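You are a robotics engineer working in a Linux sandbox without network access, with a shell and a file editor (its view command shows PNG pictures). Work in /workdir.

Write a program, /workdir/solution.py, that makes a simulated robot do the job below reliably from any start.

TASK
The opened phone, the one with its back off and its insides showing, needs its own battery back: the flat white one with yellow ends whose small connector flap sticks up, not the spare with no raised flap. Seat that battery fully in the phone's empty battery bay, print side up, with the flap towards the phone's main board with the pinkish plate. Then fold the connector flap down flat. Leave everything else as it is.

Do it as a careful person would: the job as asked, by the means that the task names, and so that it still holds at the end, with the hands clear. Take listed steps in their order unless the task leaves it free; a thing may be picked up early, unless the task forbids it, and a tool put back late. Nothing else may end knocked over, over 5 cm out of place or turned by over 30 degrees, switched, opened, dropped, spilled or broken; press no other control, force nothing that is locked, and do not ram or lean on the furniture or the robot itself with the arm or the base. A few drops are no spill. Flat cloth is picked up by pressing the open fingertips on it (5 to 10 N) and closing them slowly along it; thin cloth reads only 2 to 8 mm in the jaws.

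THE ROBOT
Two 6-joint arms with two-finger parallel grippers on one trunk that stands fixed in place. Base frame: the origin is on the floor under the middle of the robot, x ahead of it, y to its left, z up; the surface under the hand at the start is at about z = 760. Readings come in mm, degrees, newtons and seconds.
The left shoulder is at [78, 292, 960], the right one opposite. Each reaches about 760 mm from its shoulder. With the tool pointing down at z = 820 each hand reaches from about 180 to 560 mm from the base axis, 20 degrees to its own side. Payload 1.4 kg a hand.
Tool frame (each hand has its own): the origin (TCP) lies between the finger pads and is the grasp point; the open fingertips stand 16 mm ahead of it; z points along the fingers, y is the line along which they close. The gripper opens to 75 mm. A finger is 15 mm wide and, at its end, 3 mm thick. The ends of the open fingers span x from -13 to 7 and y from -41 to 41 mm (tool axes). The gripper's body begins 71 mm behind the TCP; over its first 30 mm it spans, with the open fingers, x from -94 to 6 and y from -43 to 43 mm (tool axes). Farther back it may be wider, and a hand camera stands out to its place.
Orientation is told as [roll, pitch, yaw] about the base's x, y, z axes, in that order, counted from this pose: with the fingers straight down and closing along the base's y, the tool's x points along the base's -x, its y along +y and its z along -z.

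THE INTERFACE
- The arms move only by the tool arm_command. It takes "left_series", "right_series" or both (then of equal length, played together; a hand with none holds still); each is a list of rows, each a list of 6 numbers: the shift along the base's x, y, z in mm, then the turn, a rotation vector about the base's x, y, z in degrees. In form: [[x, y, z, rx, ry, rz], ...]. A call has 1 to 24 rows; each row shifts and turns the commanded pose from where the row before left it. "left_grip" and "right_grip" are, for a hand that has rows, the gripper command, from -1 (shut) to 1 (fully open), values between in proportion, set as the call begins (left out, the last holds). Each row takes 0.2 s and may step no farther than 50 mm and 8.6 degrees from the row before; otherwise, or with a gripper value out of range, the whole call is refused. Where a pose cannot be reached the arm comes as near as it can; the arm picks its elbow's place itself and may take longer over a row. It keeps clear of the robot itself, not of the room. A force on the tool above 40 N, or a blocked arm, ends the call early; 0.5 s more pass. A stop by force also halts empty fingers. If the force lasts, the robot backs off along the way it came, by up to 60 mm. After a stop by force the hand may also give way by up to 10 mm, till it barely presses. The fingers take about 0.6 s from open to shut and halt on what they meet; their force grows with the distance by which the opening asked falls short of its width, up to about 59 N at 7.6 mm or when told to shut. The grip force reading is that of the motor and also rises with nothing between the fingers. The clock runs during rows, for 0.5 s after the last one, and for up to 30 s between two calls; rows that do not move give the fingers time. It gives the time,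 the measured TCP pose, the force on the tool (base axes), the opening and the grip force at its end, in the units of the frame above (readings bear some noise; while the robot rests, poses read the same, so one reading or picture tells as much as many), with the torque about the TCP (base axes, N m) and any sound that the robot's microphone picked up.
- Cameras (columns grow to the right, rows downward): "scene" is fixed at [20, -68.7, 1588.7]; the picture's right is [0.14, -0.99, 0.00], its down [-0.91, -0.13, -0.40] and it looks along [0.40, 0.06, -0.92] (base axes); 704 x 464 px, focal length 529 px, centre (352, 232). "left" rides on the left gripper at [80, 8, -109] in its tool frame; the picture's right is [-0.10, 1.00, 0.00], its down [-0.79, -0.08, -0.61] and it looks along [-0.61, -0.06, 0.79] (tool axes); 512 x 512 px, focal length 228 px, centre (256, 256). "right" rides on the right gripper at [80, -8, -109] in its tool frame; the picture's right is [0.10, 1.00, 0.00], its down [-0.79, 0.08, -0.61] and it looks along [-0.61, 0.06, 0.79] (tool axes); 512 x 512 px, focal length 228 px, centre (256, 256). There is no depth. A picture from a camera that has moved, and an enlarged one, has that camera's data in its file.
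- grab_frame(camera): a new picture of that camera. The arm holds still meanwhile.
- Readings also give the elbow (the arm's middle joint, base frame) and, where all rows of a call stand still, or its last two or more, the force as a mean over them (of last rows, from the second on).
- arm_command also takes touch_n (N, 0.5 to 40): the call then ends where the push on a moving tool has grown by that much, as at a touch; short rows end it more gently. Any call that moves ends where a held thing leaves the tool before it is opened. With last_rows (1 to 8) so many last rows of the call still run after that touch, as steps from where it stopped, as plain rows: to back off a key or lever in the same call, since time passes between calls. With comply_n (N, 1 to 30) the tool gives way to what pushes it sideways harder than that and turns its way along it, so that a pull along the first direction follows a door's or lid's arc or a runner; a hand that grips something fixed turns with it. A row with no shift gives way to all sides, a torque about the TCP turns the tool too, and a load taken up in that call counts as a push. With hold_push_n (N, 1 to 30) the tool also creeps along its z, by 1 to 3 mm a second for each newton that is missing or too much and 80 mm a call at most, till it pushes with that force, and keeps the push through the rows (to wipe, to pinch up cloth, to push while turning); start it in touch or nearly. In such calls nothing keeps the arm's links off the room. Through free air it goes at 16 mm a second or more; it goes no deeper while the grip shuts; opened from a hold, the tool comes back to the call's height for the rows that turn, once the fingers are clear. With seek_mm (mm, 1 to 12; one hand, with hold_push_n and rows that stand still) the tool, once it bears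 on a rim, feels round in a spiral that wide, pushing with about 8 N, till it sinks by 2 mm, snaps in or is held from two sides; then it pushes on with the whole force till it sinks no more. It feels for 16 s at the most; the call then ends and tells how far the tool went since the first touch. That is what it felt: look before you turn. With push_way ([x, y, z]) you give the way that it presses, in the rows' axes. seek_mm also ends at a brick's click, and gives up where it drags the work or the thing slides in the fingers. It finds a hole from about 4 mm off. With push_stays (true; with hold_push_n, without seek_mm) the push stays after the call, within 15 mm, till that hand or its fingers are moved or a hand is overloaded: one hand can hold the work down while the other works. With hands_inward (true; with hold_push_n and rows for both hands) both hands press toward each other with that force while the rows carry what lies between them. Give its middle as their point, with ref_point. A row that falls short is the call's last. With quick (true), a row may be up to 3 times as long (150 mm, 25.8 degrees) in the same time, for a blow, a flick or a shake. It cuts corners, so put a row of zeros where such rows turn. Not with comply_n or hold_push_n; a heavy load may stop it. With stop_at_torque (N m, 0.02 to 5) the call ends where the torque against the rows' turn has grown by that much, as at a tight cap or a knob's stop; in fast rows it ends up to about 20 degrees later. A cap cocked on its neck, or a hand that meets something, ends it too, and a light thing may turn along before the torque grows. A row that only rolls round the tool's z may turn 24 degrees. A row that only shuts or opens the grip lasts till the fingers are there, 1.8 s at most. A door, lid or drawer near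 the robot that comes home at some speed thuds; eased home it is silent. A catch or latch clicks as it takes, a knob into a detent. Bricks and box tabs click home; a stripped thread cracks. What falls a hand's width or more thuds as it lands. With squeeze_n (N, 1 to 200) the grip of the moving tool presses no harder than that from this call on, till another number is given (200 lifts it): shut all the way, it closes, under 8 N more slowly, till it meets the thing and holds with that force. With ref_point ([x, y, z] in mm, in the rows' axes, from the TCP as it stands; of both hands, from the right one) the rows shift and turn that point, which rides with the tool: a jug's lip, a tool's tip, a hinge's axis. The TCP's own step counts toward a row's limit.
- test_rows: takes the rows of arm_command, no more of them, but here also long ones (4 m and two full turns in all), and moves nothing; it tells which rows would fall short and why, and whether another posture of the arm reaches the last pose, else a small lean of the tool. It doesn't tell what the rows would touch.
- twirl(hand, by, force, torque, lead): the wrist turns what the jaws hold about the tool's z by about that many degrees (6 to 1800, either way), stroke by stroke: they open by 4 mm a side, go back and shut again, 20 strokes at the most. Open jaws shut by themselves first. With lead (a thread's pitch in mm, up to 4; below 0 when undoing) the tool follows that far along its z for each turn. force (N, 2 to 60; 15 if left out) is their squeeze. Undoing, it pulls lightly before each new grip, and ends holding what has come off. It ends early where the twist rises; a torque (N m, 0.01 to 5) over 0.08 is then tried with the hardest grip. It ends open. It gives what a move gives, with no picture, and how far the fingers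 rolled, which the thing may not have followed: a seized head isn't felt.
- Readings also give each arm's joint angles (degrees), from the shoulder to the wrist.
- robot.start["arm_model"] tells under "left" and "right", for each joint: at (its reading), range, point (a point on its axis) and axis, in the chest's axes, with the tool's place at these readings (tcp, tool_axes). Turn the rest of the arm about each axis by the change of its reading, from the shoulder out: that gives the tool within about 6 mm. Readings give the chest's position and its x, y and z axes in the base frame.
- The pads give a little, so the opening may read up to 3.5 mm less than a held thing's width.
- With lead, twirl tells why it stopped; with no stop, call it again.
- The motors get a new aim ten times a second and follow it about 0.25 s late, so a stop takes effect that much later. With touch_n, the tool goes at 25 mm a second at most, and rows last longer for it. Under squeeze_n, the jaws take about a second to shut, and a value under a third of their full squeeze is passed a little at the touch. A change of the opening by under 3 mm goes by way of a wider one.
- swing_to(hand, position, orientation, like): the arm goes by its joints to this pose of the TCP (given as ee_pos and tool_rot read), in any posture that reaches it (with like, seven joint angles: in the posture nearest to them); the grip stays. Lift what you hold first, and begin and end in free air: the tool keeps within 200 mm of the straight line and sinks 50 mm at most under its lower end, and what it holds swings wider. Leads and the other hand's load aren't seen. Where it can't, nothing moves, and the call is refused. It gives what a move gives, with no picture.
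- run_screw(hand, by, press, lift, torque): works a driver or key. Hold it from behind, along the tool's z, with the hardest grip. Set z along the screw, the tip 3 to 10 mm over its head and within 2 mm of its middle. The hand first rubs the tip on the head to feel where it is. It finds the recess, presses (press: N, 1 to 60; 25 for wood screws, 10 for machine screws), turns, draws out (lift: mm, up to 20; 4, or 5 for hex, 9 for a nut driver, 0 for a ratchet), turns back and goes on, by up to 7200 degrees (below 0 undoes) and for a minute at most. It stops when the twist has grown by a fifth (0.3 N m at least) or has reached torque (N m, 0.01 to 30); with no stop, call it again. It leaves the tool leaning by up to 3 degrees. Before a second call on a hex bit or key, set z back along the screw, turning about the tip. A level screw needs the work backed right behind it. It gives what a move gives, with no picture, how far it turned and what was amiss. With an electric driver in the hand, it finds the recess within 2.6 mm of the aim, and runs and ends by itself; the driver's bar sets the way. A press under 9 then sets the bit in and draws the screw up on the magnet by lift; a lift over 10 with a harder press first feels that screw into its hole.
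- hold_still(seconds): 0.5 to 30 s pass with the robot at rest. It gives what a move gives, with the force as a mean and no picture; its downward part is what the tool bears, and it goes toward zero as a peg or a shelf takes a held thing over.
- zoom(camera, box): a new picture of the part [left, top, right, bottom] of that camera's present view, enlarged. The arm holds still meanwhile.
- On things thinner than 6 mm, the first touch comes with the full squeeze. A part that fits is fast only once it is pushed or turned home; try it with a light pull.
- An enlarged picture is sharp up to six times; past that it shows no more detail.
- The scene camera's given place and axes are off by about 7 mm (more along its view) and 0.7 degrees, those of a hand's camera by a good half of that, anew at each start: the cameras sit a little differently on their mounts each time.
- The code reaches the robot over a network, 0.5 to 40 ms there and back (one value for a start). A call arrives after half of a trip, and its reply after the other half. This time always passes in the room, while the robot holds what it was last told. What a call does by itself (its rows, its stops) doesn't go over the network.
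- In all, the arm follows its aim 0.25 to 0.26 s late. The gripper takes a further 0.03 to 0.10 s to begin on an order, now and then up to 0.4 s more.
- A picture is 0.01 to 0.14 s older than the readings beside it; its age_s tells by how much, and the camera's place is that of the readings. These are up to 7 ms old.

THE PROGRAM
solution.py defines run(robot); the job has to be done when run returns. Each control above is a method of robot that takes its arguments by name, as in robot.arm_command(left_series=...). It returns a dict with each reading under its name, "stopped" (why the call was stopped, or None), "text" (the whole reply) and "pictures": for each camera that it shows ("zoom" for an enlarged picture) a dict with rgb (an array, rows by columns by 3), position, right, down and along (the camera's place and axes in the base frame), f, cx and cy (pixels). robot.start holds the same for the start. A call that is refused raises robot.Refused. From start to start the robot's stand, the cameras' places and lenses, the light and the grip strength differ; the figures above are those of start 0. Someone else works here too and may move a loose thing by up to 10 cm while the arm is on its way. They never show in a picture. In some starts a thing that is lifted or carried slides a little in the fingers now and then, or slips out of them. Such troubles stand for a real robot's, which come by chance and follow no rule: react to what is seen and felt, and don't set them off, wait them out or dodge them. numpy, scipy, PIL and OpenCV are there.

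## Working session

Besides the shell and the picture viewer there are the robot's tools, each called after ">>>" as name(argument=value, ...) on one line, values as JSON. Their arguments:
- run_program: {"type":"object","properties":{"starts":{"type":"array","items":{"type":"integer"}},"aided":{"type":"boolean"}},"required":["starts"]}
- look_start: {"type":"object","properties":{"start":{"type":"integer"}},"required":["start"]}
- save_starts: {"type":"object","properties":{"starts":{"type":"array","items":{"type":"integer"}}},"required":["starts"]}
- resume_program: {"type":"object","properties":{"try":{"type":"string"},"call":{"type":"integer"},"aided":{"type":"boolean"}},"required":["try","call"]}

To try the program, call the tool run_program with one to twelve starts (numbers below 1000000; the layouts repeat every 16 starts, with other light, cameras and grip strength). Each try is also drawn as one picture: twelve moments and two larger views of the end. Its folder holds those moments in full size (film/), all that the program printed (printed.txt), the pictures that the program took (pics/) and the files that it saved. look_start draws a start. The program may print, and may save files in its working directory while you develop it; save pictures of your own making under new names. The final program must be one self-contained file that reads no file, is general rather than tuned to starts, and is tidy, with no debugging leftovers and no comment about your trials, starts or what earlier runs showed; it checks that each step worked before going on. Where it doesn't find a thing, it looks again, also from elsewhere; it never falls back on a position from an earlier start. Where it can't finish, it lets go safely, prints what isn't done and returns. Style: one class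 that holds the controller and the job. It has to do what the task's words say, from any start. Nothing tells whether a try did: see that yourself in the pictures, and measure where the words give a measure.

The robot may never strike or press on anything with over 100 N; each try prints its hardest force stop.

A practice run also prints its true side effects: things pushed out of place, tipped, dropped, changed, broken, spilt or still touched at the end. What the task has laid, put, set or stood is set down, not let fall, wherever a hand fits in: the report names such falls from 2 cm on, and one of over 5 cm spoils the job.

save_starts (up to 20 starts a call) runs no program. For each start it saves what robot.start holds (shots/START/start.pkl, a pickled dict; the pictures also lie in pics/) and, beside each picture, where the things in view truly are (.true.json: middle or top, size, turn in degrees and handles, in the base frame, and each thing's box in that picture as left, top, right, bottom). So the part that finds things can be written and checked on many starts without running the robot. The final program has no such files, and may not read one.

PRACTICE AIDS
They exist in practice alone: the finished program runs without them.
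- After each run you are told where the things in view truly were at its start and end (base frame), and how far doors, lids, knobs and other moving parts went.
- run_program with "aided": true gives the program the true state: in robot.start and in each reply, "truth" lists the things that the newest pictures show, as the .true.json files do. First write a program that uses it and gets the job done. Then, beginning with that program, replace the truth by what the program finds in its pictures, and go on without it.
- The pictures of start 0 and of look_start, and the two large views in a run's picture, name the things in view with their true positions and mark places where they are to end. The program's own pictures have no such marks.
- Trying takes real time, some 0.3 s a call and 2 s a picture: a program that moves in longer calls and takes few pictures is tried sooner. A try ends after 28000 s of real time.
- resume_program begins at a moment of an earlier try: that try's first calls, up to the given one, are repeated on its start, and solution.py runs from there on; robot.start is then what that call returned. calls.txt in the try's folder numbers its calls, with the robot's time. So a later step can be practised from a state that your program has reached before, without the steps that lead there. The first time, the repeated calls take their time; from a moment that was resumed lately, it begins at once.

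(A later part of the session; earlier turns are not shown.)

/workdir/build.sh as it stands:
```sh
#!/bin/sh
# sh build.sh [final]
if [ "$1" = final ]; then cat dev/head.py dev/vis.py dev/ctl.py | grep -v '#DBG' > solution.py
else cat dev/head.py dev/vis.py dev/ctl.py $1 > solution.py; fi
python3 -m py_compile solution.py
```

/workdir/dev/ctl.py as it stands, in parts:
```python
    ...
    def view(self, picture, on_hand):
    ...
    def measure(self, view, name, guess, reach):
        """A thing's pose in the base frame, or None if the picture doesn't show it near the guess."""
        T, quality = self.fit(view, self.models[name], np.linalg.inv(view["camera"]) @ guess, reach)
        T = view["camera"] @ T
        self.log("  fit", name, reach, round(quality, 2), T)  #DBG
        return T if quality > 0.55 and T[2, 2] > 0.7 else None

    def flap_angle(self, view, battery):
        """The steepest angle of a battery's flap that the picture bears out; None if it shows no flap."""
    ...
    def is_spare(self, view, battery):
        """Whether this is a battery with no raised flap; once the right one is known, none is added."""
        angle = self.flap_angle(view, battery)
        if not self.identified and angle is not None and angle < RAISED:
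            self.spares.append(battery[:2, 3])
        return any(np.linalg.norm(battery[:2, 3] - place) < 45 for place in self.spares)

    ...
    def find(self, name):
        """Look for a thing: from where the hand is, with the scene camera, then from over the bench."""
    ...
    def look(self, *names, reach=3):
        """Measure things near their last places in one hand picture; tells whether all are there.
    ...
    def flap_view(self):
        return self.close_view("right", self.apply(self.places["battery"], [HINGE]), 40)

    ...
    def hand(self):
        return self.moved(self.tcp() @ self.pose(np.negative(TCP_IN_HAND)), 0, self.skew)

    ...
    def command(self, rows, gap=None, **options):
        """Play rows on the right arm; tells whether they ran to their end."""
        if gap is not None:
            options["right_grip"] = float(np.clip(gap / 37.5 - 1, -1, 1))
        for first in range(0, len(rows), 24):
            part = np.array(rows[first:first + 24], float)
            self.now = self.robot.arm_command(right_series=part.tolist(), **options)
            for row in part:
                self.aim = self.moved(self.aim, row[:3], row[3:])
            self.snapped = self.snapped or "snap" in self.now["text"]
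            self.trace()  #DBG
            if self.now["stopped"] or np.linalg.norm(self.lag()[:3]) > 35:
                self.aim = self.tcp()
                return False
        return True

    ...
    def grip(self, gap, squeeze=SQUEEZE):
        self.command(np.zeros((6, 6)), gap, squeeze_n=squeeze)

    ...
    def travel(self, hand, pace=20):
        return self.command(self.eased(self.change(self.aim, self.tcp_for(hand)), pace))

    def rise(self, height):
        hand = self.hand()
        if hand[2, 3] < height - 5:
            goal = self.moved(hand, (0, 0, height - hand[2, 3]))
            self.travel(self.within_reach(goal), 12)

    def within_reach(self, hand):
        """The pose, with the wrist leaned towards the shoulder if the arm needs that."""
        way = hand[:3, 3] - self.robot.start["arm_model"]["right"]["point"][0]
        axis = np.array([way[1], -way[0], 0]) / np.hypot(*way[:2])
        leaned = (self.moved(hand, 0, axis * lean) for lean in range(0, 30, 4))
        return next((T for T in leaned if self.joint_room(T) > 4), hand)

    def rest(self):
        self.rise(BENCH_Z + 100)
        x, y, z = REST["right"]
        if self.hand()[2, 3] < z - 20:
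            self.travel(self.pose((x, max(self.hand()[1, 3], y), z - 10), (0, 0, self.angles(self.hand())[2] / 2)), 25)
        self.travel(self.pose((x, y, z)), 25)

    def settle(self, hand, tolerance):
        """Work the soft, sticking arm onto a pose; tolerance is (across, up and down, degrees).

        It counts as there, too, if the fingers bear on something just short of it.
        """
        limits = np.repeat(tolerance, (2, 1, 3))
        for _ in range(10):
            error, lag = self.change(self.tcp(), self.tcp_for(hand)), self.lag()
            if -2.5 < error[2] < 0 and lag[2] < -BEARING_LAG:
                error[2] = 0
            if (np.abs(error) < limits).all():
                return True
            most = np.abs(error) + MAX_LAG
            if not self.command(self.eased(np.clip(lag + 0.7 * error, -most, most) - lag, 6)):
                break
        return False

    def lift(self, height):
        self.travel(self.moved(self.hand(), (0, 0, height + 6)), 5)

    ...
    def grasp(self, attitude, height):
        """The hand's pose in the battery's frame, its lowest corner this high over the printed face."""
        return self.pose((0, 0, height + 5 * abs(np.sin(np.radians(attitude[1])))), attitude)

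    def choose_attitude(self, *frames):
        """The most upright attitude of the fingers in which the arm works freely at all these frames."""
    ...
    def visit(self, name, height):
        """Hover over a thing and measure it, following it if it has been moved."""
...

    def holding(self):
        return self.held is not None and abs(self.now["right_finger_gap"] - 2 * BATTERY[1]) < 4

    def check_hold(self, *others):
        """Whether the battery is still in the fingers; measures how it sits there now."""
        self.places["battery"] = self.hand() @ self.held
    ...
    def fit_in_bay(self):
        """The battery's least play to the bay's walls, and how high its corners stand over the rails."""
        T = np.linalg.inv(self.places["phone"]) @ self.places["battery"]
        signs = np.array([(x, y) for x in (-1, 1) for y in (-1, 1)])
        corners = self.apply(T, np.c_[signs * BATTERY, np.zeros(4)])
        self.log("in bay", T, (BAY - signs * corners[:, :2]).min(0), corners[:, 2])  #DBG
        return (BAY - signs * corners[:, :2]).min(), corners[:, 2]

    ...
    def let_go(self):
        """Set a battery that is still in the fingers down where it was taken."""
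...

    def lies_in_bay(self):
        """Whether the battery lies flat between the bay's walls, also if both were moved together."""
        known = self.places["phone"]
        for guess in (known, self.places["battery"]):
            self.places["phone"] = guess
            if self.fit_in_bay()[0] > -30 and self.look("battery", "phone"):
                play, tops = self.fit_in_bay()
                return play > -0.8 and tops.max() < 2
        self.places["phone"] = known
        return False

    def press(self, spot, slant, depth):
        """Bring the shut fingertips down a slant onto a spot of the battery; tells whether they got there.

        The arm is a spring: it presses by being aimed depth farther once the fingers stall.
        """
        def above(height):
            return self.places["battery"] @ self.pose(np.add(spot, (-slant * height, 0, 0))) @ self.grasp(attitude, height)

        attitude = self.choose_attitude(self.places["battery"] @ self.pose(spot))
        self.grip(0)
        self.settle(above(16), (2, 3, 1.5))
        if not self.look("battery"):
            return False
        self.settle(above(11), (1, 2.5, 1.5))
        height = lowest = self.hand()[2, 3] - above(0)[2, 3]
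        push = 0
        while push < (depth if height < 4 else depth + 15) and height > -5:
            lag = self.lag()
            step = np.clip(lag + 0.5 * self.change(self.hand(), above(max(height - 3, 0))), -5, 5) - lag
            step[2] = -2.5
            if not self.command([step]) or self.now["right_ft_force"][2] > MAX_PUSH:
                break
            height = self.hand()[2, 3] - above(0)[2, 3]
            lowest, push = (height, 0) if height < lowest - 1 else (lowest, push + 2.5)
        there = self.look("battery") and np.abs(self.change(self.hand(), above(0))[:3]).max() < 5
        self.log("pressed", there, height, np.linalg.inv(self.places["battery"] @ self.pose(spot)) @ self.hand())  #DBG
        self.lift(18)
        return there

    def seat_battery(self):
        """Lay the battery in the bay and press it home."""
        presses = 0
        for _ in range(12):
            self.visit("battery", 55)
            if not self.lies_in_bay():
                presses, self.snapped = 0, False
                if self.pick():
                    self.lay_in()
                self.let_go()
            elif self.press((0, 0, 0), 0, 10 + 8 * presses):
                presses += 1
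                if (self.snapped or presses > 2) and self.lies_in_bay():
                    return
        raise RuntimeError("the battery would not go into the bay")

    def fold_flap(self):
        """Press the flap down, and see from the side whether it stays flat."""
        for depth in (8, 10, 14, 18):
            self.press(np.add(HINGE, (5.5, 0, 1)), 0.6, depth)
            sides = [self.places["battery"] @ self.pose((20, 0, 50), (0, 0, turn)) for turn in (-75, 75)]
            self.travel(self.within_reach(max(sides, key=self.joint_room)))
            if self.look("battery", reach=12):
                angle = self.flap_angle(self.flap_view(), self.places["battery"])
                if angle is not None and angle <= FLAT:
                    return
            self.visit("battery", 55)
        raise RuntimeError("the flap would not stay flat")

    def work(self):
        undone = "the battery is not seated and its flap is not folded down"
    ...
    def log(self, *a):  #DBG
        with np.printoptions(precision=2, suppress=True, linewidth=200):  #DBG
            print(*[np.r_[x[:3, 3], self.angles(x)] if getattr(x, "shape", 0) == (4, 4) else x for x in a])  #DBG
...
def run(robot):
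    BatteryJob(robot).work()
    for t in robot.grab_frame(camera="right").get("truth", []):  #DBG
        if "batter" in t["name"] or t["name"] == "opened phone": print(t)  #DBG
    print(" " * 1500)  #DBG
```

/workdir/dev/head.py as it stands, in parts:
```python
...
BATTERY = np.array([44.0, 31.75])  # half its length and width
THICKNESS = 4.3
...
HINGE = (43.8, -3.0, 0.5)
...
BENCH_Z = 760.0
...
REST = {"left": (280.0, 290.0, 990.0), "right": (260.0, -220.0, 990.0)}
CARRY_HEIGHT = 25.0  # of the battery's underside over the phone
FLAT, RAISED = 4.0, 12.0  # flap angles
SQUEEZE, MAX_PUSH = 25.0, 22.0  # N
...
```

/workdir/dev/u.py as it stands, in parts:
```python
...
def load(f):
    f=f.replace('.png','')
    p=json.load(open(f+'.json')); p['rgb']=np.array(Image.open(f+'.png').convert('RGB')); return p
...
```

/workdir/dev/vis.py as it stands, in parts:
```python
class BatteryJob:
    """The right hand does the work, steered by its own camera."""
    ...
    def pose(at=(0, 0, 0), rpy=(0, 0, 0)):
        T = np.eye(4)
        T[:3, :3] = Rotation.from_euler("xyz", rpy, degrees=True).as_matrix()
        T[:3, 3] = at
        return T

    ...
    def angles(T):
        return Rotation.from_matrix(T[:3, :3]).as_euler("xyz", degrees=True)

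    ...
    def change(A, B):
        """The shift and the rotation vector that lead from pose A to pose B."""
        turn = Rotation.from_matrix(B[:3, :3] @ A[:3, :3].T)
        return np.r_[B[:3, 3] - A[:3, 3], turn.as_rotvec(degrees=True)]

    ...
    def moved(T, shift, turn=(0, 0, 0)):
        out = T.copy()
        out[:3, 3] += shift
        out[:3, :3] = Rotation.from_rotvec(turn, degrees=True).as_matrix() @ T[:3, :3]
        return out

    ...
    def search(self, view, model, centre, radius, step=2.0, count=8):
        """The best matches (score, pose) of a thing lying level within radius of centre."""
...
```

```bash
cd /workdir && cat > dev/ed.py <<'E'
import re
def method(path,name,text):
    """replace a method of the class (text may hold several)"""
    c=open(path).read()
    m=re.search(r'(    @staticmethod\n)?    def %s\(.*?\n(?=\n    def |\n    @static|\n    # ----|\n\ndef |\Z)'%name,c,flags=re.S)
    assert m,name
    open(path,'w').write(c[:m.start()]+text.strip('\n')+'\n'+c[m.end():])
def sub(path,a,b):
    c=open(path).read(); assert c.count(a)==1,(a,c.count(a)); open(path,'w').write(c.replace(a,b))
C,V,H='dev/ctl.py','dev/vis.py','dev/head.py'
E
python3 - <<'E'
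import sys; sys.path.insert(0,'dev')
from ed import *
sub(C,'''if self.now["stopped"] or np.linalg.norm(self.lag()[:3]) > 35:''','''if self.now["stopped"] or "out of reach" in self.now["text"] or np.linalg.norm(self.lag()[:3]) > 45:''')
sub(C,'''-most, most) - lag, 6)):''','''-most, most) - lag, 4)):''')
sub(C,'''        T = view["camera"] @ T
        self.log("  fit"''','''        self.fits = getattr(self, "fits", []) + [({k: np.copy(view[k]) if k == "free" else view[k] for k in view if k != "tones"}, name, guess, reach, quality)]  #DBG
        T = view["camera"] @ T
        self.log("  fit"''')
sub(C,'''    BatteryJob(robot).work()
''','''    job = BatteryJob(robot); job.work()  #DBG
    import pickle; pickle.dump(job.fits, open("fits.pkl", "wb"))  #DBG
    if 0: \\
    BatteryJob(robot).work()
'''.replace('    if 0: \\\n','    print(" " * 1500); return  #DBG\n'))
c=open(C).read(); open(C,'w').write(c[:c.index('    for t in robot.grab_frame')])
method(C,'rest','''
    def rest(self):
        """Draw the hand up and back from the bench, then aside, out of the scene camera's view."""
        self.rise(BENCH_Z + 100)
        (x, y, z), hand = REST["right"], self.hand()
        back = self.pose((x, max(hand[1, 3], y), z - 70), (0, 0, self.angles(hand)[2] / 2))
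        if hand[2, 3] < z - 20:
            self.travel(self.within_reach(back), 25)
        self.travel(self.pose((x, y, z)), 25)
''')
method(C,'holding','''
    def holding(self):
        """Whether the fingers have the battery, and nothing else, between them."""
        return self.held is not None and -3.5 < self.now["right_finger_gap"] - 2 * BATTERY[1] < 1.3
''')
method(C,'pick','''
    def pick(self, along):
        """Take the battery by its long sides, this far from its middle; tells whether it came up."""
        def grasp_at(height):
            return self.places["battery"] @ self.pose((along, 0, 0)) @ self.grasp(attitude, height)

        self.grip(75)
        attitude = self.choose_attitude(*(T @ self.pose((along, 0, 0)) for T in self.places.values()))
        # Where the battery rests on the phone or lies aslant, the fingertips stay over its underside.
        propped = self.fit_in_bay()[0] > -110 or self.places["battery"][2, 2] < np.cos(np.radians(5))
        depth = THICKNESS - 1.2 if propped else THICKNESS + 0.2
        for height in (22, 8):
            before = self.places["battery"]
            self.settle(grasp_at(height), (1 + height / 10, 1.5 + height / 6, 1))
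            if not self.look("battery") or np.abs(self.change(before, self.places["battery"])).max() > height:
                return False
            if not self.identified and self.is_spare(self.flap_view(), self.places["battery"]):
                self.find("battery")
                return False
        self.identified = True
        for _ in range(2):
            self.settle(grasp_at(-depth), (1.5, 0.6, 1))
            if not self.look("battery"):
                return False
            off = (np.linalg.inv(grasp_at(-depth)) @ self.hand())[:3, 3]
            self.log("before grip", off, np.linalg.inv(self.places["battery"]) @ self.hand())  #DBG
            if abs(off[2]) < 0.8:
                break
        if off[2] > depth - 1.5 or np.abs(off).max() > 6:
            return False
        self.grip(2 * BATTERY[1] - 8)
        self.source = self.hand()
        self.held = np.linalg.inv(self.source) @ self.places["battery"]
        if not self.holding():
            self.grip(75)
            return False
        self.lift(max(15, self.places["phone"][2, 3] + CARRY_HEIGHT - self.source[2, 3]))
        return self.check_hold()
''')
method(C,'lies_in_bay','''
    def how_it_lies(self):
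        """Whether the battery lies flat "in" the bay, in it with one edge on the "rim", or "elsewhere".

        The phone is also looked for under the battery, since both may have been moved together.
        """
        known = self.places["phone"]
        for guess in (known, self.places["battery"]):
            self.places["phone"] = guess
            if self.fit_in_bay()[0] > -30 and self.look("battery", "phone"):
                play, tops = self.fit_in_bay()
                if play > -0.8 and tops.max() < 2:
                    return "in"
                return "rim" if play > -25 and tops.min() < THICKNESS / 2 else "elsewhere"
        self.places["phone"] = known
        return "elsewhere"

    def nudge(self):
        """Push the battery's raised edge off the rim; once it drops, the fingertips pass over it."""
        def beside(distance, height):
            return self.places["phone"] @ self.pose(out * distance) @ self.grasp(attitude, height)

        attitude = self.choose_attitude(self.places["phone"])
        T = np.linalg.inv(self.places["phone"]) @ self.places["battery"]
        axis = np.abs(T[2, :2] * BATTERY).argmax()
        out = np.eye(3)[axis] * np.sign(T[2, axis])
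        start = BATTERY[axis] + T[:3, 3] @ out + (18, 12)[axis]
        self.grip((40, 0)[axis])  # at an end, the fingers straddle the flap
        for height in (20, 9, 1.8):
            self.settle(beside(start, height), (1.5, 0.5 + height / 6, 0.7))
            if not self.look("battery", "phone"):
                return
        for distance in np.linspace(start, BATTERY[axis] + (5.5, 3.0)[axis], 5)[1:]:
            self.settle(beside(distance, 1.8), (1.2, 1, 1))
        self.lift(20)
''')
method(C,'press','''
    def press(self, spot, slant, depth):
        """Bring the shut fingertips down a slant onto a spot of the battery; tells whether they got there.

        The arm is a spring: it presses by being aimed depth farther once the fingers stall.
        """
        def above(height):
            shifted = self.pose(np.add(spot, (-slant * height, 0, 0)))
            return self.places["battery"] @ shifted @ self.grasp(attitude, height)

        attitude = self.choose_attitude(self.places["battery"] @ self.pose(spot))
        self.grip(0)
        self.settle(above(16), (2, 3, 1.5))
        if not self.look("battery"):
            return False
        self.settle(above(11), (1, 2.5, 1.5))
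        height = lowest = self.hand()[2, 3] - above(0)[2, 3]
        push = 0
        while push < (depth if height < 4 else depth + 15) and height > -5:
            lag, error = self.lag(), self.change(self.hand(), above(max(height - 5, 0)))
            step = (np.clip(lag + 0.5 * error, -6, 6) - lag) * (height > 2)
            step[2] = -2.5
            if not self.command([step]) or self.now["right_ft_force"][2] > MAX_PUSH:
                break
            height = self.hand()[2, 3] - above(0)[2, 3]
            lowest, push = (height, 0) if height < lowest - 1 else (lowest, push + 2.5)
        there = self.look("battery") and np.abs(self.change(self.hand(), above(0))[:3]).max() < 6
        self.log("pressed", there, height, np.linalg.inv(self.places["battery"] @ self.pose(spot)) @ self.hand())  #DBG
        self.lift(18)
        return there
''')
method(C,'seat_battery','''
    def seat_battery(self):
        """Lay the battery in the bay and press it home, going by how it lies after each step."""
        misses = nudges = presses = 0
        for _ in range(16):
            self.visit("battery", 55)
            lie = self.how_it_lies()
            self.log("LIE", lie)  #DBG
            if lie == "in":
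                presses += self.press((0, 0, 0), 0, 10 + 8 * min(presses, 2))
                if presses > (0 if self.snapped else 2) and self.how_it_lies() == "in":
                    return
                continue
            presses, self.snapped = 0, False
            if lie == "rim" and nudges < 3:
                nudges += 1
                self.nudge()
                continue
            nudges = 0
            if self.pick((0, 0, -18, 18)[misses % 4]):
                misses = 0
                self.lay_in()
            else:
                misses += 1
            self.let_go()
        raise RuntimeError("the battery would not go into the bay")
''')
method(C,'fold_flap','''
    def fold_flap(self):
        """Press the flap down, and see from the side whether it stays flat."""
        for depth in (8, 10, 14, 18):
            self.press(np.add(HINGE, (6, 0, 1)), 0.4, depth)
            sides = [self.places["battery"] @ self.pose((20, 0, 50), (0, 0, turn)) for turn in (-75, 75)]
            self.travel(self.within_reach(max(sides, key=lambda T: T[0, 0])))
            if self.look("battery", reach=12):
                angle = self.flap_angle(self.flap_view(), self.places["battery"])
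                if angle is not None and angle <= FLAT:
                    return
            self.visit("battery", 55)
        raise RuntimeError("the flap would not stay flat")
''')
sub(C,'if not self.lies_in_bay():','if self.how_it_lies() != "in":')
E
cat > dev/inj.py <<'E'


class Faulty(BatteryJob):
    """development only: lets go of the battery at a wrong place once or twice"""
    def lay_in(self):
        if not self.faults:
            return BatteryJob.lay_in(self)
        f = self.faults.pop(0); print("INJECT", f)
        goal = lambda h, off=(0, 0, 0): self.places["phone"] @ self.pose((off[0], off[1], THICKNESS + h), (0, 0, off[2])) @ np.linalg.inv(self.held)
        if np.isscalar(f):
            d = self.change(self.hand(), goal(29)) * f
            self.travel(self.moved(self.hand(), d[:3] + (0, 0, 3), d[3:]), 12)
        else:
            self.travel(goal(29), 12); self.check_hold("phone"); self.settle(goal(10, f), (1, 2, 1)); self.check_hold("phone"); self.settle(goal(4, f), (.7, 1.5, 1))
        self.grip(72)


def run(robot):
    import pickle, json, os
    job = Faulty(robot)
    cases = json.load(open('/workdir/dev/cases.json'))
    key = int(abs(sum(robot.start['pictures']['scene']['position'])) * 10) % len(cases)
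    job.faults = cases[key]
    job.work(); pickle.dump(job.fits, open("fits.pkl", "wb")); print(' ' * 1500)
E
sh build.sh; tail -8 solution.py
```

```text
        self.log("    .", n["clock"], self.hand().round(3), "lag", self.lag()[:3].round(1), n["right_ft_force"], n["right_finger_gap"], n["right_finger_force"], n["stopped"] or "", *extra)  #DBG


def run(robot):
    job = BatteryJob(robot); job.work()  #DBG
    import pickle; pickle.dump(job.fits, open("fits.pkl", "wb"))  #DBG
    print(" " * 1500); return  #DBG
    BatteryJob(robot).work()
```

>>> run_program(starts=[17,20,21,22,23,24])

```text
start 17: the program ran to its end; ended at 157 s after 156 calls; force stops 0; side effects: none; picture: runs/011_start17/film.png
truly, at the start (base frame, mm): opened phone middle [300.0, 37.0, 766.0], turned -101.0 degrees; dark blue phone middle [453.0, -142.0, 903.0], turned -120.0 degrees; solder reel middle [374.0, 283.0, 778.0], turned -90.0 degrees; multimeter hold button middle [321.0, -208.0, 799.0], slid to -0.0 (shut 0.0, open 2.0); sleeved phone display middle [464.0, 257.0, 782.0], turned -147.0 degrees; screen glue tube middle [338.0, -125.0, 771.0], turned -171.0 degrees; glue tube cap middle [273.0, -136.0, 772.0], turned -171.0 degrees; multimeter dial middle [291.0, -225.0, 801.0], turned to 0.0 degrees (shut 0.0, open 225.0); black test probe middle [334.0, -179.0, 769.0], turned 179.0 degrees; black USB plug middle [421.0, 313.0, 765.0], turned 55.0 degrees; steel shim middle [407.0, 317.0, 761.0], turned -89.0 degrees; opened phone volume button middle [270.0, 81.0, 766.0], slid to -0.0 (shut 0.0, open 1.0); phone stand middle [456.0, -144.0, 835.0], turned -120.0 degrees; red test probe middle [354.0, -158.0, 766.0], turned -160.0 degrees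; looped white cable middle [383.0, -56.0, 770.0]; thin blue wire middle [492.0, 197.0, 773.0]
truly, at the end (base frame, mm): opened phone middle [300.0, 37.0, 766.0], turned -101.0 degrees; battery connector middle [312.0, 76.0, 771.0], turned to -0.2 degrees (shut 0.0, open 70.0); multimeter dial middle [291.0, -225.0, 801.0], turned to 0.0 degrees (shut 0.0, open 225.0); multimeter hold button middle [321.0, -208.0, 799.0], slid to -0.0 (shut 0.0, open 2.0); multimeter light button middle [318.0, -247.0, 799.0], slid to -0.0 (shut 0.0, open 2.0); black test lead middle [213.0, -212.0, 787.0]; multimeter middle [298.0, -225.0, 787.0], turned -95.0 degrees; dark blue phone middle [453.0, -142.0, 903.0], turned -120.0 degrees; solder reel middle [374.0, 283.0, 778.0], turned -90.0 degrees; left mouse button middle [290.0, -285.0, 786.0], turned to -0.0 degrees (shut 0.0, open 1.0); mouse wheel middle [295.0, -295.0, 782.0], turned to 0.0 degrees (shut 0.0, open 360.0); right mouse button middle [292.0, -307.0, 786.0], turned to -0.0 degrees (shut 0.0, open 1.0); black test probe middle [334.0, -179.0, 769.0], turned 179.0 degrees; computer mouse middle [267.0, -299.0, 777.0], turned -83.0 degrees; glue tube cap middle [273.0, -136.0, 772.0], turned -171.0 degrees; red test probe middle [354.0, -158.0, 766.0], turned -160.0 degrees
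truly, parts that move: multimeter hold button slides from 0 (shut) to 2 (open) mm: -0 at the start, -0 to -0 on the way, -0 at the end; multimeter dial turns from 0 (shut) to 225 (open) degrees: 0 at the start, 0 to 0 on the way, 0 at the end; opened phone volume button slides from 0 (shut) to 1 (open) mm: -0 at the start, -0 to -0 on the way, -0 at the end; multimeter light button slides from 0 (shut) to 2 (open) mm: -0 at the start, -0 to -0 on the way, -0 at the end; left mouse button turns from 0 (shut) to 1 (open) degrees: -0 at the start, -0 to -0 on the way, -0 at the end; mouse wheel turns from 0 (shut) to 360 (open) degrees: 0 at the start, 0 to 0 on the way, 0 at the end; right mouse button turns from 0 (shut) to 1 (open) degrees: -0 at the start, -0 to -0 on the way, -0 at the end; battery connector turns from 0 (shut) to 70 (open) degrees: 40 at the start, -0.2 to 40 on the way, -0.2 at the end
sed True -0.285600231414719 [ 1.98 -0.67  0.84 -0.3  -0.52 -0.11]
    . 147.6 [310.04  74.83 788.32  -0.04   0.75  75.82] lag [2.2 3.9 9.2] [0.9, -0.9, -1.5] 0.0 0.1 
    . 151.1 [298.09  49.53 816.8   -0.62   0.41   1.49] lag [ 2.8 -0.5  4.4] [3.6, 4.4, -0.3] 0.0 0.1 
  fit battery 12 1.0 [300.82  27.37 771.12  -0.34   0.61  75.6 ]
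  flap 2 0.96 4
in bay [ 0.24 -1.56 -2.14 -0.22  0.66 -1.23] [ 0.99 -0.25] [-1.51 -1.76 -2.53 -2.77]
  fit battery 3 1.0 [300.8   27.38 771.14  -0.27   0.56  75.61]
  fit phone 3 0.9 [300.71  27.16 771.31  -0.09   0.56  76.69]
in bay [ 0.24 -0.04 -0.17 -0.18  0.   -1.07] [1.08 1.39] [-0.07 -0.26 -0.07 -0.26]
The battery is seated and its flap lies flat.
    . 153.0 [294.83  47.05 850.91  -1.25   1.02   1.51] lag [3.1 2.3 9.1] [0.6, 0.0, -1.7] 0.0 0.1 
    . 154.2 [258.54  44.34 913.21  -0.97   0.64   1.03] lag [1.3 2.4 6.8] [1.5, 0.4, -1.5] 0.0 0.0 
    . 157.1 [ 262.56 -218.69  989.39   -0.06   -0.57   -0.4 ] lag [-2.4 -1.3  0.6] [3.9, 2.3, 2.3] 0.0 0.1

start 20: the program ran to its end; ended at 165 s after 179 calls; force stops 0; side effects: none; picture: runs/011_start20/film.png
truly, at the start (base frame, mm): opened phone middle [300.0, 37.0, 766.0], turned -101.0 degrees; dark blue phone middle [453.0, -142.0, 903.0], turned -120.0 degrees; glue tube cap middle [273.0, -136.0, 772.0], turned -171.0 degrees; multimeter hold button middle [321.0, -208.0, 799.0], slid to -0.0 (shut 0.0, open 2.0); screen glue tube middle [338.0, -125.0, 771.0], turned -171.0 degrees; multimeter dial middle [291.0, -225.0, 801.0], turned to 0.0 degrees (shut 0.0, open 225.0); black test lead middle [213.0, -212.0, 787.0]; black test probe middle [334.0, -179.0, 769.0], turned 179.0 degrees; looped white cable middle [383.0, -56.0, 770.0]; red test probe middle [354.0, -158.0, 766.0], turned -160.0 degrees; red rubber work mat middle [339.0, 35.0, 761.0], turned -90.0 degrees; flux tin middle [399.0, -66.0, 768.0], turned -90.0 degrees; multimeter middle [297.0, -226.0, 787.0], turned -95.0 degrees; multimeter light button middle [318.0, -247.0, 799.0], slid to -0.0 (shut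 0.0, open 2.0); brass nozzle middle [378.0, -168.0, 766.0], turned -134.0 degrees; phone stand middle [456.0, -144.0, 835.0], turned -120.0 degrees
truly, at the end (base frame, mm): opened phone middle [306.0, 34.0, 766.0], turned -101.0 degrees; battery connector middle [317.0, 74.0, 771.0], turned to 0.0 degrees (shut 0.0, open 70.0); multimeter dial middle [291.0, -225.0, 801.0], turned to 0.0 degrees (shut 0.0, open 225.0); multimeter hold button middle [321.0, -208.0, 799.0], slid to -0.0 (shut 0.0, open 2.0); multimeter light button middle [318.0, -247.0, 799.0], slid to -0.0 (shut 0.0, open 2.0); black test lead middle [213.0, -212.0, 787.0]; multimeter middle [297.0, -226.0, 787.0], turned -95.0 degrees; dark blue phone middle [453.0, -142.0, 903.0], turned -120.0 degrees; solder reel middle [375.0, 283.0, 778.0], turned -90.0 degrees; left mouse button middle [290.0, -285.0, 786.0], turned to -0.0 degrees (shut 0.0, open 1.0); mouse wheel middle [295.0, -295.0, 782.0], turned to 0.0 degrees (shut 0.0, open 360.0); right mouse button middle [292.0, -307.0, 786.0], turned to -0.0 degrees (shut 0.0, open 1.0); black test probe middle [334.0, -179.0, 769.0], turned 179.0 degrees; computer mouse middle [267.0, -299.0, 777.0], turned -83.0 degrees; glue tube cap middle [273.0, -136.0, 772.0], turned -171.0 degrees; red test probe middle [354.0, -158.0, 766.0], turned -160.0 degrees
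truly, parts that move: multimeter hold button slides from 0 (shut) to 2 (open) mm: -0 at the start, -0 to -0 on the way, -0 at the end; multimeter dial turns from 0 (shut) to 225 (open) degrees: 0 at the start, 0 to 0 on the way, 0 at the end; multimeter light button slides from 0 (shut) to 2 (open) mm: -0 at the start, -0 to -0 on the way, -0 at the end; left mouse button turns from 0 (shut) to 1 (open) degrees: -0 at the start, -0 to -0 on the way, -0 at the end; mouse wheel turns from 0 (shut) to 360 (open) degrees: 0 at the start, 0 to 0 on the way, 0 at the end; right mouse button turns from 0 (shut) to 1 (open) degrees: -0 at the start, -0 to -0 on the way, -0 at the end; battery connector turns from 0 (shut) to 70 (open) degrees: 40 at the start, 0 to 40 on the way, 0 at the end; opened phone power button slides from 0 (shut) to 1 (open) mm: -0 at the start, -0 to -0 on the way, -0 at the end
rue -0.12927003900972522 [-0.51  1.49  0.72  0.1   0.11  0.15]
    . 155.8 [313.23  73.45 788.52   1.32   1.71  81.65] lag [1.1 3.3 8.2] [0.3, -0.9, -1.3] 0.0 11.2 
    . 159.5 [307.13  47.56 815.44  -0.65   1.57   7.23] lag [1.9 0.7 5.2] [1.8, 2.9, -0.5] 0.0 10.6 
  fit battery 12 1.0 [305.22  26.06 772.32  -0.25  -0.02  81.23]
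  flap 0 0.91 4
in bay [-1.54 -1.81  0.4  -0.91  0.15 -0.24] [0.23 0.26] [ 1.02  0.02  0.79 -0.21]
  fit battery 3 1.0 [305.2   26.06 772.37  -0.29   0.06  81.2 ]
  fit phone 3 0.58 [305.11  25.94 772.67  -0.26  -0.21  81.29]
in bay [ 0.13 -0.07 -0.31 -0.04  0.27 -0.09] [1.72 2.11] [-0.08 -0.12 -0.49 -0.53]
The battery is seated and its flap lies flat.
    . 161.3 [305.03  44.74 852.36  -1.37   2.36   7.3 ] lag [1.9 2.6 7.7] [1.7, 0.3, -1.8] 0.0 11.0 
    . 162.6 [262.8   45.49 915.13  -0.07   0.49   3.95] lag [-2.9 -0.8  4.9] [3.1, 4.0, 0.3] 0.0 11.4 
    . 165.4 [ 262.41 -219.24  990.42    0.      0.11    0.  ] lag [-2.4 -0.8 -0.4] [3.7, 2.0, 2.3] 0.0 11.1

start 21: the program ran to its end; ended at 63 s after 73 calls; force stops 0; side effects: none; picture: runs/011_start21/film.png
truly, at the start (base frame, mm): opened phone middle [350.0, 37.0, 766.0], turned -101.0 degrees; multimeter dial middle [341.0, -225.0, 801.0], turned to 0.0 degrees (shut 0.0, open 225.0); multimeter hold button middle [371.0, -208.0, 799.0], slid to -0.0 (shut 0.0, open 2.0); glue tube cap middle [323.0, -136.0, 772.0], turned -171.0 degrees; black test lead middle [263.0, -212.0, 787.0]; dark blue phone middle [503.0, -142.0, 903.0], turned -120.0 degrees; black test probe middle [384.0, -179.0, 769.0], turned 179.0 degrees; multimeter light button middle [368.0, -247.0, 799.0], slid to -0.0 (shut 0.0, open 2.0); screen glue tube middle [388.0, -125.0, 771.0], turned -171.0 degrees; multimeter middle [347.0, -226.0, 787.0], turned -95.0 degrees; red test probe middle [404.0, -158.0, 766.0], turned -160.0 degrees; brass nozzle middle [428.0, -168.0, 766.0], turned -134.0 degrees; screen film middle [351.0, 42.0, 762.0], turned -101.0 degrees; left mouse button middle [340.0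, -285.0, 786.0], turned to -0.0 degrees (shut 0.0, open 1.0); looped white cable middle [433.0, -56.0, 770.0]; red rubber work mat middle [389.0, 35.0, 761.0], turned -90.0 degrees
truly, at the end (base frame, mm): opened phone middle [350.0, 37.0, 766.0], turned -101.0 degrees; black test lead middle [263.0, -212.0, 787.0]; multimeter dial middle [341.0, -225.0, 801.0], turned to 0.0 degrees (shut 0.0, open 225.0); multimeter light button middle [368.0, -247.0, 799.0], slid to -0.0 (shut 0.0, open 2.0); multimeter hold button middle [371.0, -208.0, 799.0], slid to -0.0 (shut 0.0, open 2.0); left mouse button middle [340.0, -285.0, 786.0], turned to -0.0 degrees (shut 0.0, open 1.0); multimeter middle [347.0, -226.0, 787.0], turned -95.0 degrees; right mouse button middle [342.0, -307.0, 786.0], turned to -0.0 degrees (shut 0.0, open 1.0); mouse wheel middle [345.0, -295.0, 782.0], turned to 0.0 degrees (shut 0.0, open 360.0); computer mouse middle [317.0, -299.0, 777.0], turned -83.0 degrees; glue tube cap middle [323.0, -136.0, 772.0], turned -171.0 degrees; solder reel middle [425.0, 283.0, 778.0], turned -90.0 degrees; black test probe middle [384.0, -179.0, 769.0], turned 179.0 degrees; dark blue phone middle [503.0, -142.0, 903.0], turned -120.0 degrees; red test probe middle [404.0, -158.0, 766.0], turned -160.0 degrees; screen glue tube middle [388.0, -125.0, 771.0], turned -171.0 degrees
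truly, parts that move: multimeter dial turns from 0 (shut) to 225 (open) degrees: 0 at the start, 0 to 0 on the way, 0 at the end; multimeter hold button slides from 0 (shut) to 2 (open) mm: -0 at the start, -0 to -0 on the way, -0 at the end; multimeter light button slides from 0 (shut) to 2 (open) mm: -0 at the start, -0 to -0 on the way, -0 at the end; left mouse button turns from 0 (shut) to 1 (open) degrees: -0 at the start, -0 to -0 on the way, -0 at the end; mouse wheel turns from 0 (shut) to 360 (open) degrees: 0 at the start, 0 to 0 on the way, 0 at the end; right mouse button turns from 0 (shut) to 1 (open) degrees: -0 at the start, -0 to -0 on the way, -0 at the end; battery connector turns from 0 (shut) to 70 (open) degrees: 40 at the start, 40 to 40 on the way, 40 at the end; opened phone volume button slides from 0 (shut) to 1 (open) mm: -0 at the start, -0 to -0 on the way, -0 at the end
1.02   0.47]
 match right battery 0.44 [234.69  91.78 788.32   0.     0.    -6.  ]
  fit battery 12 0.0 [234.73  91.56 788.33   1.08  -0.3   -6.14]
 match right battery 0.43 [240.   206.   788.32   0.     0.     0.  ]
  fit battery 12 0.0 [240.37 207.26 787.39   0.32   1.04   0.94]
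 match right battery 0.41 [242.   250.   788.32   0.     0.     0.  ]
  fit battery 12 0.0 [242.24 250.94 787.47  -0.79   0.65   0.97]
 match right battery 0.41 [241.16 229.86 788.32   0.     0.    -6.  ]
  fit battery 12 0.0 [240.97 227.54 790.2   -0.08   0.32  -6.3 ]
 match right battery 0.41 [238.   164.   788.32   0.     0.     0.  ]
  fit battery 12 0.0 [238.25 163.68 788.17  -1.03   1.93   1.14]
Not done: the battery is not seated and its flap is not folded down (the battery was not found).
    . 61.9 [ 260.14 -142.08  916.04   -0.69    1.17   14.71] lag [-0.4  1.6  4. ] [5.0, 3.7, 1.2] 74.9 0.1 
    . 63.4 [ 256.25 -221.04  984.06   -0.92    1.6    -0.44] lag [3.3 0.8 6. ] [0.2, 0.4, -3.0] 74.9 0.0

start 22: the program ran to its end; ended at 125 s after 129 calls; force stops 0; side effects: none; picture: runs/011_start22/film.png
truly, at the start (base frame, mm): opened phone middle [300.0, -13.0, 766.0], turned -101.0 degrees; battery connector middle [493.0, -25.0, 788.0], turned to 40.0 degrees (shut 0.0, open 70.0); dark blue phone middle [453.0, -192.0, 903.0], turned -120.0 degrees; multimeter hold button middle [321.0, -258.0, 799.0], slid to -0.0 (shut 0.0, open 2.0); multimeter dial middle [291.0, -275.0, 801.0], turned to 0.0 degrees (shut 0.0, open 225.0); glue tube cap middle [273.0, -186.0, 772.0], turned -171.0 degrees; screen glue tube middle [338.0, -175.0, 771.0], turned -171.0 degrees; black test probe middle [334.0, -229.0, 769.0], turned 179.0 degrees; multimeter light button middle [318.0, -297.0, 799.0], slid to -0.0 (shut 0.0, open 2.0); black test lead middle [213.0, -262.0, 787.0]; red test probe middle [354.0, -208.0, 766.0], turned -160.0 degrees; multimeter middle [297.0, -276.0, 787.0], turned -95.0 degrees; phone stand middle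 [456.0, -194.0, 835.0], turned -120.0 degrees; looped white cable middle [383.0, -106.0, 770.0]; brass nozzle middle [378.0, -218.0, 766.0], turned -134.0 degrees; screen film middle [301.0, -8.0, 762.0], turned -101.0 degrees
truly, at the end (base frame, mm): opened phone middle [300.0, -13.0, 766.0], turned -101.0 degrees; battery connector middle [311.0, 26.0, 771.0], turned to -0.3 degrees (shut 0.0, open 70.0); multimeter dial middle [291.0, -275.0, 801.0], turned to 0.0 degrees (shut 0.0, open 225.0); dark blue phone middle [453.0, -192.0, 903.0], turned -120.0 degrees; multimeter hold button middle [321.0, -258.0, 799.0], slid to -0.0 (shut 0.0, open 2.0); multimeter light button middle [318.0, -297.0, 799.0], slid to -0.0 (shut 0.0, open 2.0); black test lead middle [213.0, -262.0, 787.0]; multimeter middle [297.0, -276.0, 787.0], turned -95.0 degrees; glue tube cap middle [273.0, -186.0, 772.0], turned -171.0 degrees; solder reel middle [375.0, 233.0, 778.0], turned -90.0 degrees; black test probe middle [334.0, -229.0, 769.0], turned 179.0 degrees; left mouse button middle [290.0, -335.0, 786.0], turned to -0.0 degrees (shut 0.0, open 1.0); screen glue tube middle [338.0, -175.0, 771.0], turned -171.0 degrees; red test probe middle [354.0, -208.0, 766.0], turned -160.0 degrees; mouse wheel middle [295.0, -345.0, 782.0], turned to 0.0 degrees (shut 0.0, open 360.0); right mouse button middle [292.0, -357.0, 786.0], turned to -0.0 degrees (shut 0.0, open 1.0)
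truly, parts that move: battery connector turns from 0 (shut) to 70 (open) degrees: 40 at the start, -0.4 to 40 on the way, -0.3 at the end; multimeter hold button slides from 0 (shut) to 2 (open) mm: -0 at the start, -0 to -0 on the way, -0 at the end; multimeter dial turns from 0 (shut) to 225 (open) degrees: 0 at the start, 0 to 0 on the way, 0 at the end; multimeter light button slides from 0 (shut) to 2 (open) mm: -0 at the start, -0 to -0 on the way, -0 at the end; left mouse button turns from 0 (shut) to 1 (open) degrees: -0 at the start, -0 to -0 on the way, -0 at the end; mouse wheel turns from 0 (shut) to 360 (open) degrees: 0 at the start, 0 to 0 on the way, 0 at the end; opened phone volume button slides from 0 (shut) to 1 (open) mm: -0 at the start, -0 to -0 on the way, -0 at the end; opened phone power button slides from 0 (shut) to 1 (open) mm: -0 at the start, -0 to -0 on the way, -0 at the end
43552639663857917 [-0.51 -1.02  0.53  0.03 -0.15 -0.03]
    . 116.6 [307.74  25.6  787.52   0.75   1.49  78.59] lag [0.8 3.7 9. ] [-0.5, -0.9, -1.7] 0.0 38.6 
    . 120.1 [297.37   1.78 815.33  -0.74   0.97   4.18] lag [ 1.6 -0.2  5.2] [3.4, 3.2, -0.6] 0.0 38.4 
  fit battery 12 1.0 [298.07 -19.9  771.83  -0.1   -0.23  78.25]
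  flap 2 0.95 4
in bay [ 0.6  -1.22  0.28 -0.17 -0.26 -0.19] [1.2  0.89] [ 0.17 -0.02  0.57  0.38]
  fit battery 3 1.0 [298.08 -19.89 771.84  -0.19  -0.32  78.28]
  fit phone 3 0.86 [298.01 -20.14 771.96   0.04  -0.23  78.28]
in bay [ 0.26 -0.01 -0.12 -0.23 -0.09  0.  ] [1.64 2.24] [-0.06 -0.31  0.07 -0.18]
The battery is seated and its flap lies flat.
    . 121.8 [295.62  -1.42 852.14  -1.44   1.57   3.97] lag [1.6 3.  7.9] [-1.9, -0.7, -2.9] 0.0 38.8 
    . 123.0 [264.38  -1.27 916.01   0.     0.11   1.78] lag [-4.4 -0.2  4. ] [2.9, 2.3, -0.5] 0.0 38.0 
    . 125.5 [ 263.19 -219.34  988.62   -0.      0.11   -0.29] lag [-3.2 -0.6  1.4] [2.9, 2.2, 1.1] 0.0 38.3

start 23: the program ran to its end; ended at 102 s after 97 calls; force stops 0; side effects: none; picture: runs/011_start23/film.png
truly, at the start (base frame, mm): opened phone middle [300.0, 37.0, 766.0], turned -101.0 degrees; battery connector middle [493.0, 25.0, 788.0], turned to 40.0 degrees (shut 0.0, open 70.0); dark blue phone middle [453.0, -142.0, 903.0], turned -120.0 degrees; multimeter hold button middle [321.0, -208.0, 799.0], slid to -0.0 (shut 0.0, open 2.0); phone stand middle [456.0, -144.0, 835.0], turned -120.0 degrees; multimeter dial middle [291.0, -225.0, 801.0], turned to 0.0 degrees (shut 0.0, open 225.0); screen glue tube middle [338.0, -125.0, 771.0], turned -171.0 degrees; red test probe middle [354.0, -158.0, 766.0], turned -160.0 degrees; black test probe middle [334.0, -179.0, 769.0], turned 179.0 degrees; brass nozzle middle [378.0, -168.0, 766.0], turned -134.0 degrees; multimeter light button middle [318.0, -247.0, 799.0], slid to -0.0 (shut 0.0, open 2.0); yellow jumper wire spool middle [405.0, -192.0, 769.0], turned -90.0 degrees; multimeter middle [297.0, -226.0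, 787.0], turned -95.0 degrees; glue tube cap middle [273.0, -136.0, 772.0], turned -171.0 degrees; flux tin middle [399.0, -66.0, 768.0], turned -90.0 degrees; looped white cable middle [383.0, -56.0, 770.0]
truly, at the end (base frame, mm): opened phone middle [300.0, 37.0, 766.0], turned -101.0 degrees; battery connector middle [311.0, 77.0, 771.0], turned to -0.0 degrees (shut 0.0, open 70.0); multimeter dial middle [291.0, -225.0, 801.0], turned to 0.0 degrees (shut 0.0, open 225.0); multimeter hold button middle [321.0, -208.0, 799.0], slid to -0.0 (shut 0.0, open 2.0); multimeter light button middle [318.0, -247.0, 799.0], slid to -0.0 (shut 0.0, open 2.0); black test lead middle [213.0, -212.0, 787.0]; dark blue phone middle [453.0, -142.0, 903.0], turned -120.0 degrees; multimeter middle [297.0, -226.0, 787.0], turned -95.0 degrees; solder reel middle [375.0, 283.0, 778.0], turned -90.0 degrees; left mouse button middle [290.0, -285.0, 786.0], turned to -0.0 degrees (shut 0.0, open 1.0); mouse wheel middle [295.0, -295.0, 782.0], turned to 0.0 degrees (shut 0.0, open 360.0); right mouse button middle [292.0, -307.0, 786.0], turned to -0.0 degrees (shut 0.0, open 1.0); black test probe middle [334.0, -179.0, 769.0], turned 179.0 degrees; glue tube cap middle [273.0, -136.0, 772.0], turned -171.0 degrees; computer mouse middle [267.0, -299.0, 777.0], turned -83.0 degrees; red test probe middle [354.0, -158.0, 766.0], turned -160.0 degrees
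truly, parts that move: battery connector turns from 0 (shut) to 70 (open) degrees: 40 at the start, 0 to 40 on the way, -0 at the end; multimeter hold button slides from 0 (shut) to 2 (open) mm: -0 at the start, -0 to -0 on the way, -0 at the end; multimeter dial turns from 0 (shut) to 225 (open) degrees: 0 at the start, 0 to 0 on the way, 0 at the end; multimeter light button slides from 0 (shut) to 2 (open) mm: -0 at the start, -0 to -0 on the way, -0 at the end; left mouse button turns from 0 (shut) to 1 (open) degrees: -0 at the start, -0 to -0 on the way, -0 at the end; mouse wheel turns from 0 (shut) to 360 (open) degrees: 0 at the start, 0 to 0 on the way, 0 at the end; right mouse button turns from 0 (shut) to 1 (open) degrees: -0 at the start, -0 to -0 on the way, -0 at the end; opened phone volume button slides from 0 (shut) to 1 (open) mm: -0 at the start, -0 to -0 on the way, -0 at the end
1]
    . 92.5 [317.12  68.71 790.08   0.95   1.09  83.64] lag [1.  2.5 8.5] [-0.4, -0.5, -2.2] 0.8 0.1 
    . 96.0 [310.82  41.49 817.06  -0.24   0.97   9.47] lag [1.9 0.2 5.6] [4.7, 4.9, 0.2] 0.8 0.1 
  fit battery 12 1.0 [305.72  19.02 772.64   0.29  -0.51  83.34]
  flap 0 0.92 4
in bay [-2.76  0.97 -0.6  -0.42 -0.26 -0.09] [-0.92  1.21] [-0.56 -1.03 -0.16 -0.63]
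  fit battery 3 1.0 [305.71  19.03 772.61   0.2   -0.55  83.35]
  fit phone 3 0.44 [305.55  18.87 773.08   0.73  -0.58  83.32]
  fit phone 6 0.84 [305.64  18.78 772.76   0.51  -0.5   83.31]
in bay [ 0.26 -0.04 -0.15 -0.31 -0.05  0.04] [1.62 2.18] [-0.02 -0.36  0.06 -0.29]
The battery is seated and its flap lies flat.
    . 98.0 [309.29  40.27 853.69  -0.97   1.55   9.57] lag [1.4 1.  6.3] [-5.0, -6.4, -3.0] 0.8 0.1 
    . 99.3 [262.33  41.58 914.95  -0.18   0.52   4.93] lag [-2.5 -1.4  5.1] [1.1, -0.6, -1.9] 0.8 0.0 
    . 102.0 [ 262.33 -218.13  988.93    0.29   -0.23    0.03] lag [-2.3 -1.8  1.1] [2.8, 2.4, 1.8] 0.8 0.0

start 24: the program ran to its end; ended at 105 s after 100 calls; force stops 0; side effects: none; picture: runs/011_start24/film.png
truly, at the start (base frame, mm): opened phone middle [350.0, 37.0, 766.0], turned -101.0 degrees; battery connector middle [543.0, 25.0, 788.0], turned to 40.0 degrees (shut 0.0, open 70.0); opened phone volume button middle [320.0, 81.0, 766.0], slid to -0.0 (shut 0.0, open 1.0); screen film middle [351.0, 42.0, 762.0], turned -101.0 degrees; solder reel middle [425.0, 283.0, 778.0], turned -90.0 degrees; red rubber work mat middle [389.0, 35.0, 761.0], turned -90.0 degrees; glue tube cap middle [323.0, -136.0, 772.0], turned -171.0 degrees; black test lead middle [263.0, -212.0, 787.0]; red hook probe middle [497.0, 81.0, 768.0], turned -100.0 degrees; red tape liner middle [515.0, 134.0, 762.0], turned -160.0 degrees; screen glue tube middle [388.0, -125.0, 771.0], turned -171.0 degrees; multimeter dial middle [341.0, -225.0, 801.0], turned to 0.0 degrees (shut 0.0, open 225.0); sleeved phone display middle [514.0, 257.0, 782.0], turned -147.0 degrees; multimeter hold button middle [371.0, -208.0, 799.0], slid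 to -0.0 (shut 0.0, open 2.0); cut-off black USB plug middle [539.0, 123.0, 768.0], turned 89.0 degrees; thin blue wire middle [542.0, 197.0, 773.0]
truly, at the end (base frame, mm): opened phone middle [353.0, 36.0, 766.0], turned -100.0 degrees; battery connector middle [363.0, 76.0, 771.0], turned to -0.0 degrees (shut 0.0, open 70.0); black test lead middle [263.0, -212.0, 787.0]; multimeter dial middle [341.0, -225.0, 801.0], turned to 0.0 degrees (shut 0.0, open 225.0); multimeter hold button middle [371.0, -208.0, 799.0], slid to -0.0 (shut 0.0, open 2.0); multimeter light button middle [368.0, -247.0, 799.0], slid to -0.0 (shut 0.0, open 2.0); multimeter middle [347.0, -226.0, 787.0], turned -95.0 degrees; left mouse button middle [340.0, -285.0, 786.0], turned to -0.0 degrees (shut 0.0, open 1.0); mouse wheel middle [345.0, -295.0, 782.0], turned to 0.0 degrees (shut 0.0, open 360.0); right mouse button middle [342.0, -307.0, 786.0], turned to -0.0 degrees (shut 0.0, open 1.0); computer mouse middle [317.0, -299.0, 777.0], turned -83.0 degrees; glue tube cap middle [323.0, -136.0, 772.0], turned -171.0 degrees; solder reel middle [425.0, 283.0, 778.0], turned -90.0 degrees; black test probe middle [384.0, -179.0, 769.0], turned 179.0 degrees; dark blue phone middle [503.0, -142.0, 903.0], turned -120.0 degrees; red test probe middle [404.0, -158.0, 766.0], turned -160.0 degrees
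truly, parts that move: battery connector turns from 0 (shut) to 70 (open) degrees: 40 at the start, 0 to 40 on the way, -0 at the end; opened phone volume button slides from 0 (shut) to 1 (open) mm: -0 at the start, -0 to -0 on the way, -0 at the end; multimeter dial turns from 0 (shut) to 225 (open) degrees: 0 at the start, 0 to 0 on the way, 0 at the end; multimeter hold button slides from 0 (shut) to 2 (open) mm: -0 at the start, -0 to -0 on the way, -0 at the end; multimeter light button slides from 0 (shut) to 2 (open) mm: -0 at the start, -0 to -0 on the way, -0 at the end; left mouse button turns from 0 (shut) to 1 (open) degrees: -0 at the start, -0 to -0 on the way, -0 at the end; mouse wheel turns from 0 (shut) to 360 (open) degrees: 0 at the start, 0 to 0 on the way, 0 at the end; right mouse button turns from 0 (shut) to 1 (open) degrees: -0 at the start, -0 to -0 on the way, -0 at the end
ed True -0.5363571924659709 [-0.59  0.14  0.4  -0.06 -4.77  0.12]
    . 94.9 [358.28  69.02 786.32   0.63  -3.61  78.23] lag [1.4 3.2 9.9] [-2.9, -3.7, -1.4] 0.7 0.1 
    . 98.6 [348.24  44.38 813.65  -0.23   0.81   4.01] lag [3.  0.  6.7] [4.8, 5.1, -0.9] 0.7 0.0 
  fit battery 12 1.0 [350.37  24.11 773.16   0.5   -0.11  77.9 ]
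  flap 0 0.96 4
in bay [ 2.29 -0.09  1.19  0.28 -0.05  0.06] [-0.43  2.11] [0.99 1.3  1.07 1.38]
  fit battery 3 1.0 [350.33  24.13 773.17   0.47  -0.09  77.9 ]
  fit phone 3 0.84 [350.25  23.87 773.25   0.55  -0.19  77.87]
in bay [ 0.27 -0.02 -0.08 -0.08  0.1   0.04] [1.61 2.2 ] [ 0.04 -0.05 -0.12 -0.2 ]
The battery is seated and its flap lies flat.
    . 100.4 [345.26  43.07 849.87  -0.92   1.5    4.09] lag [ 2.8  1.1 10.1] [-4.2, -6.0, -2.9] 0.7 0.0 
    . 102.0 [262.38  43.85 914.54  -0.05   0.29   2.18] lag [-2.5 -0.8  5.5] [4.6, 5.4, 0.5] 0.7 0.0 
    . 104.7 [ 261.86 -216.79  988.13    0.4     0.     -0.11] lag [-1.9 -3.1  1.9] [2.1, 1.6, 0.4] 0.7 0.0
```

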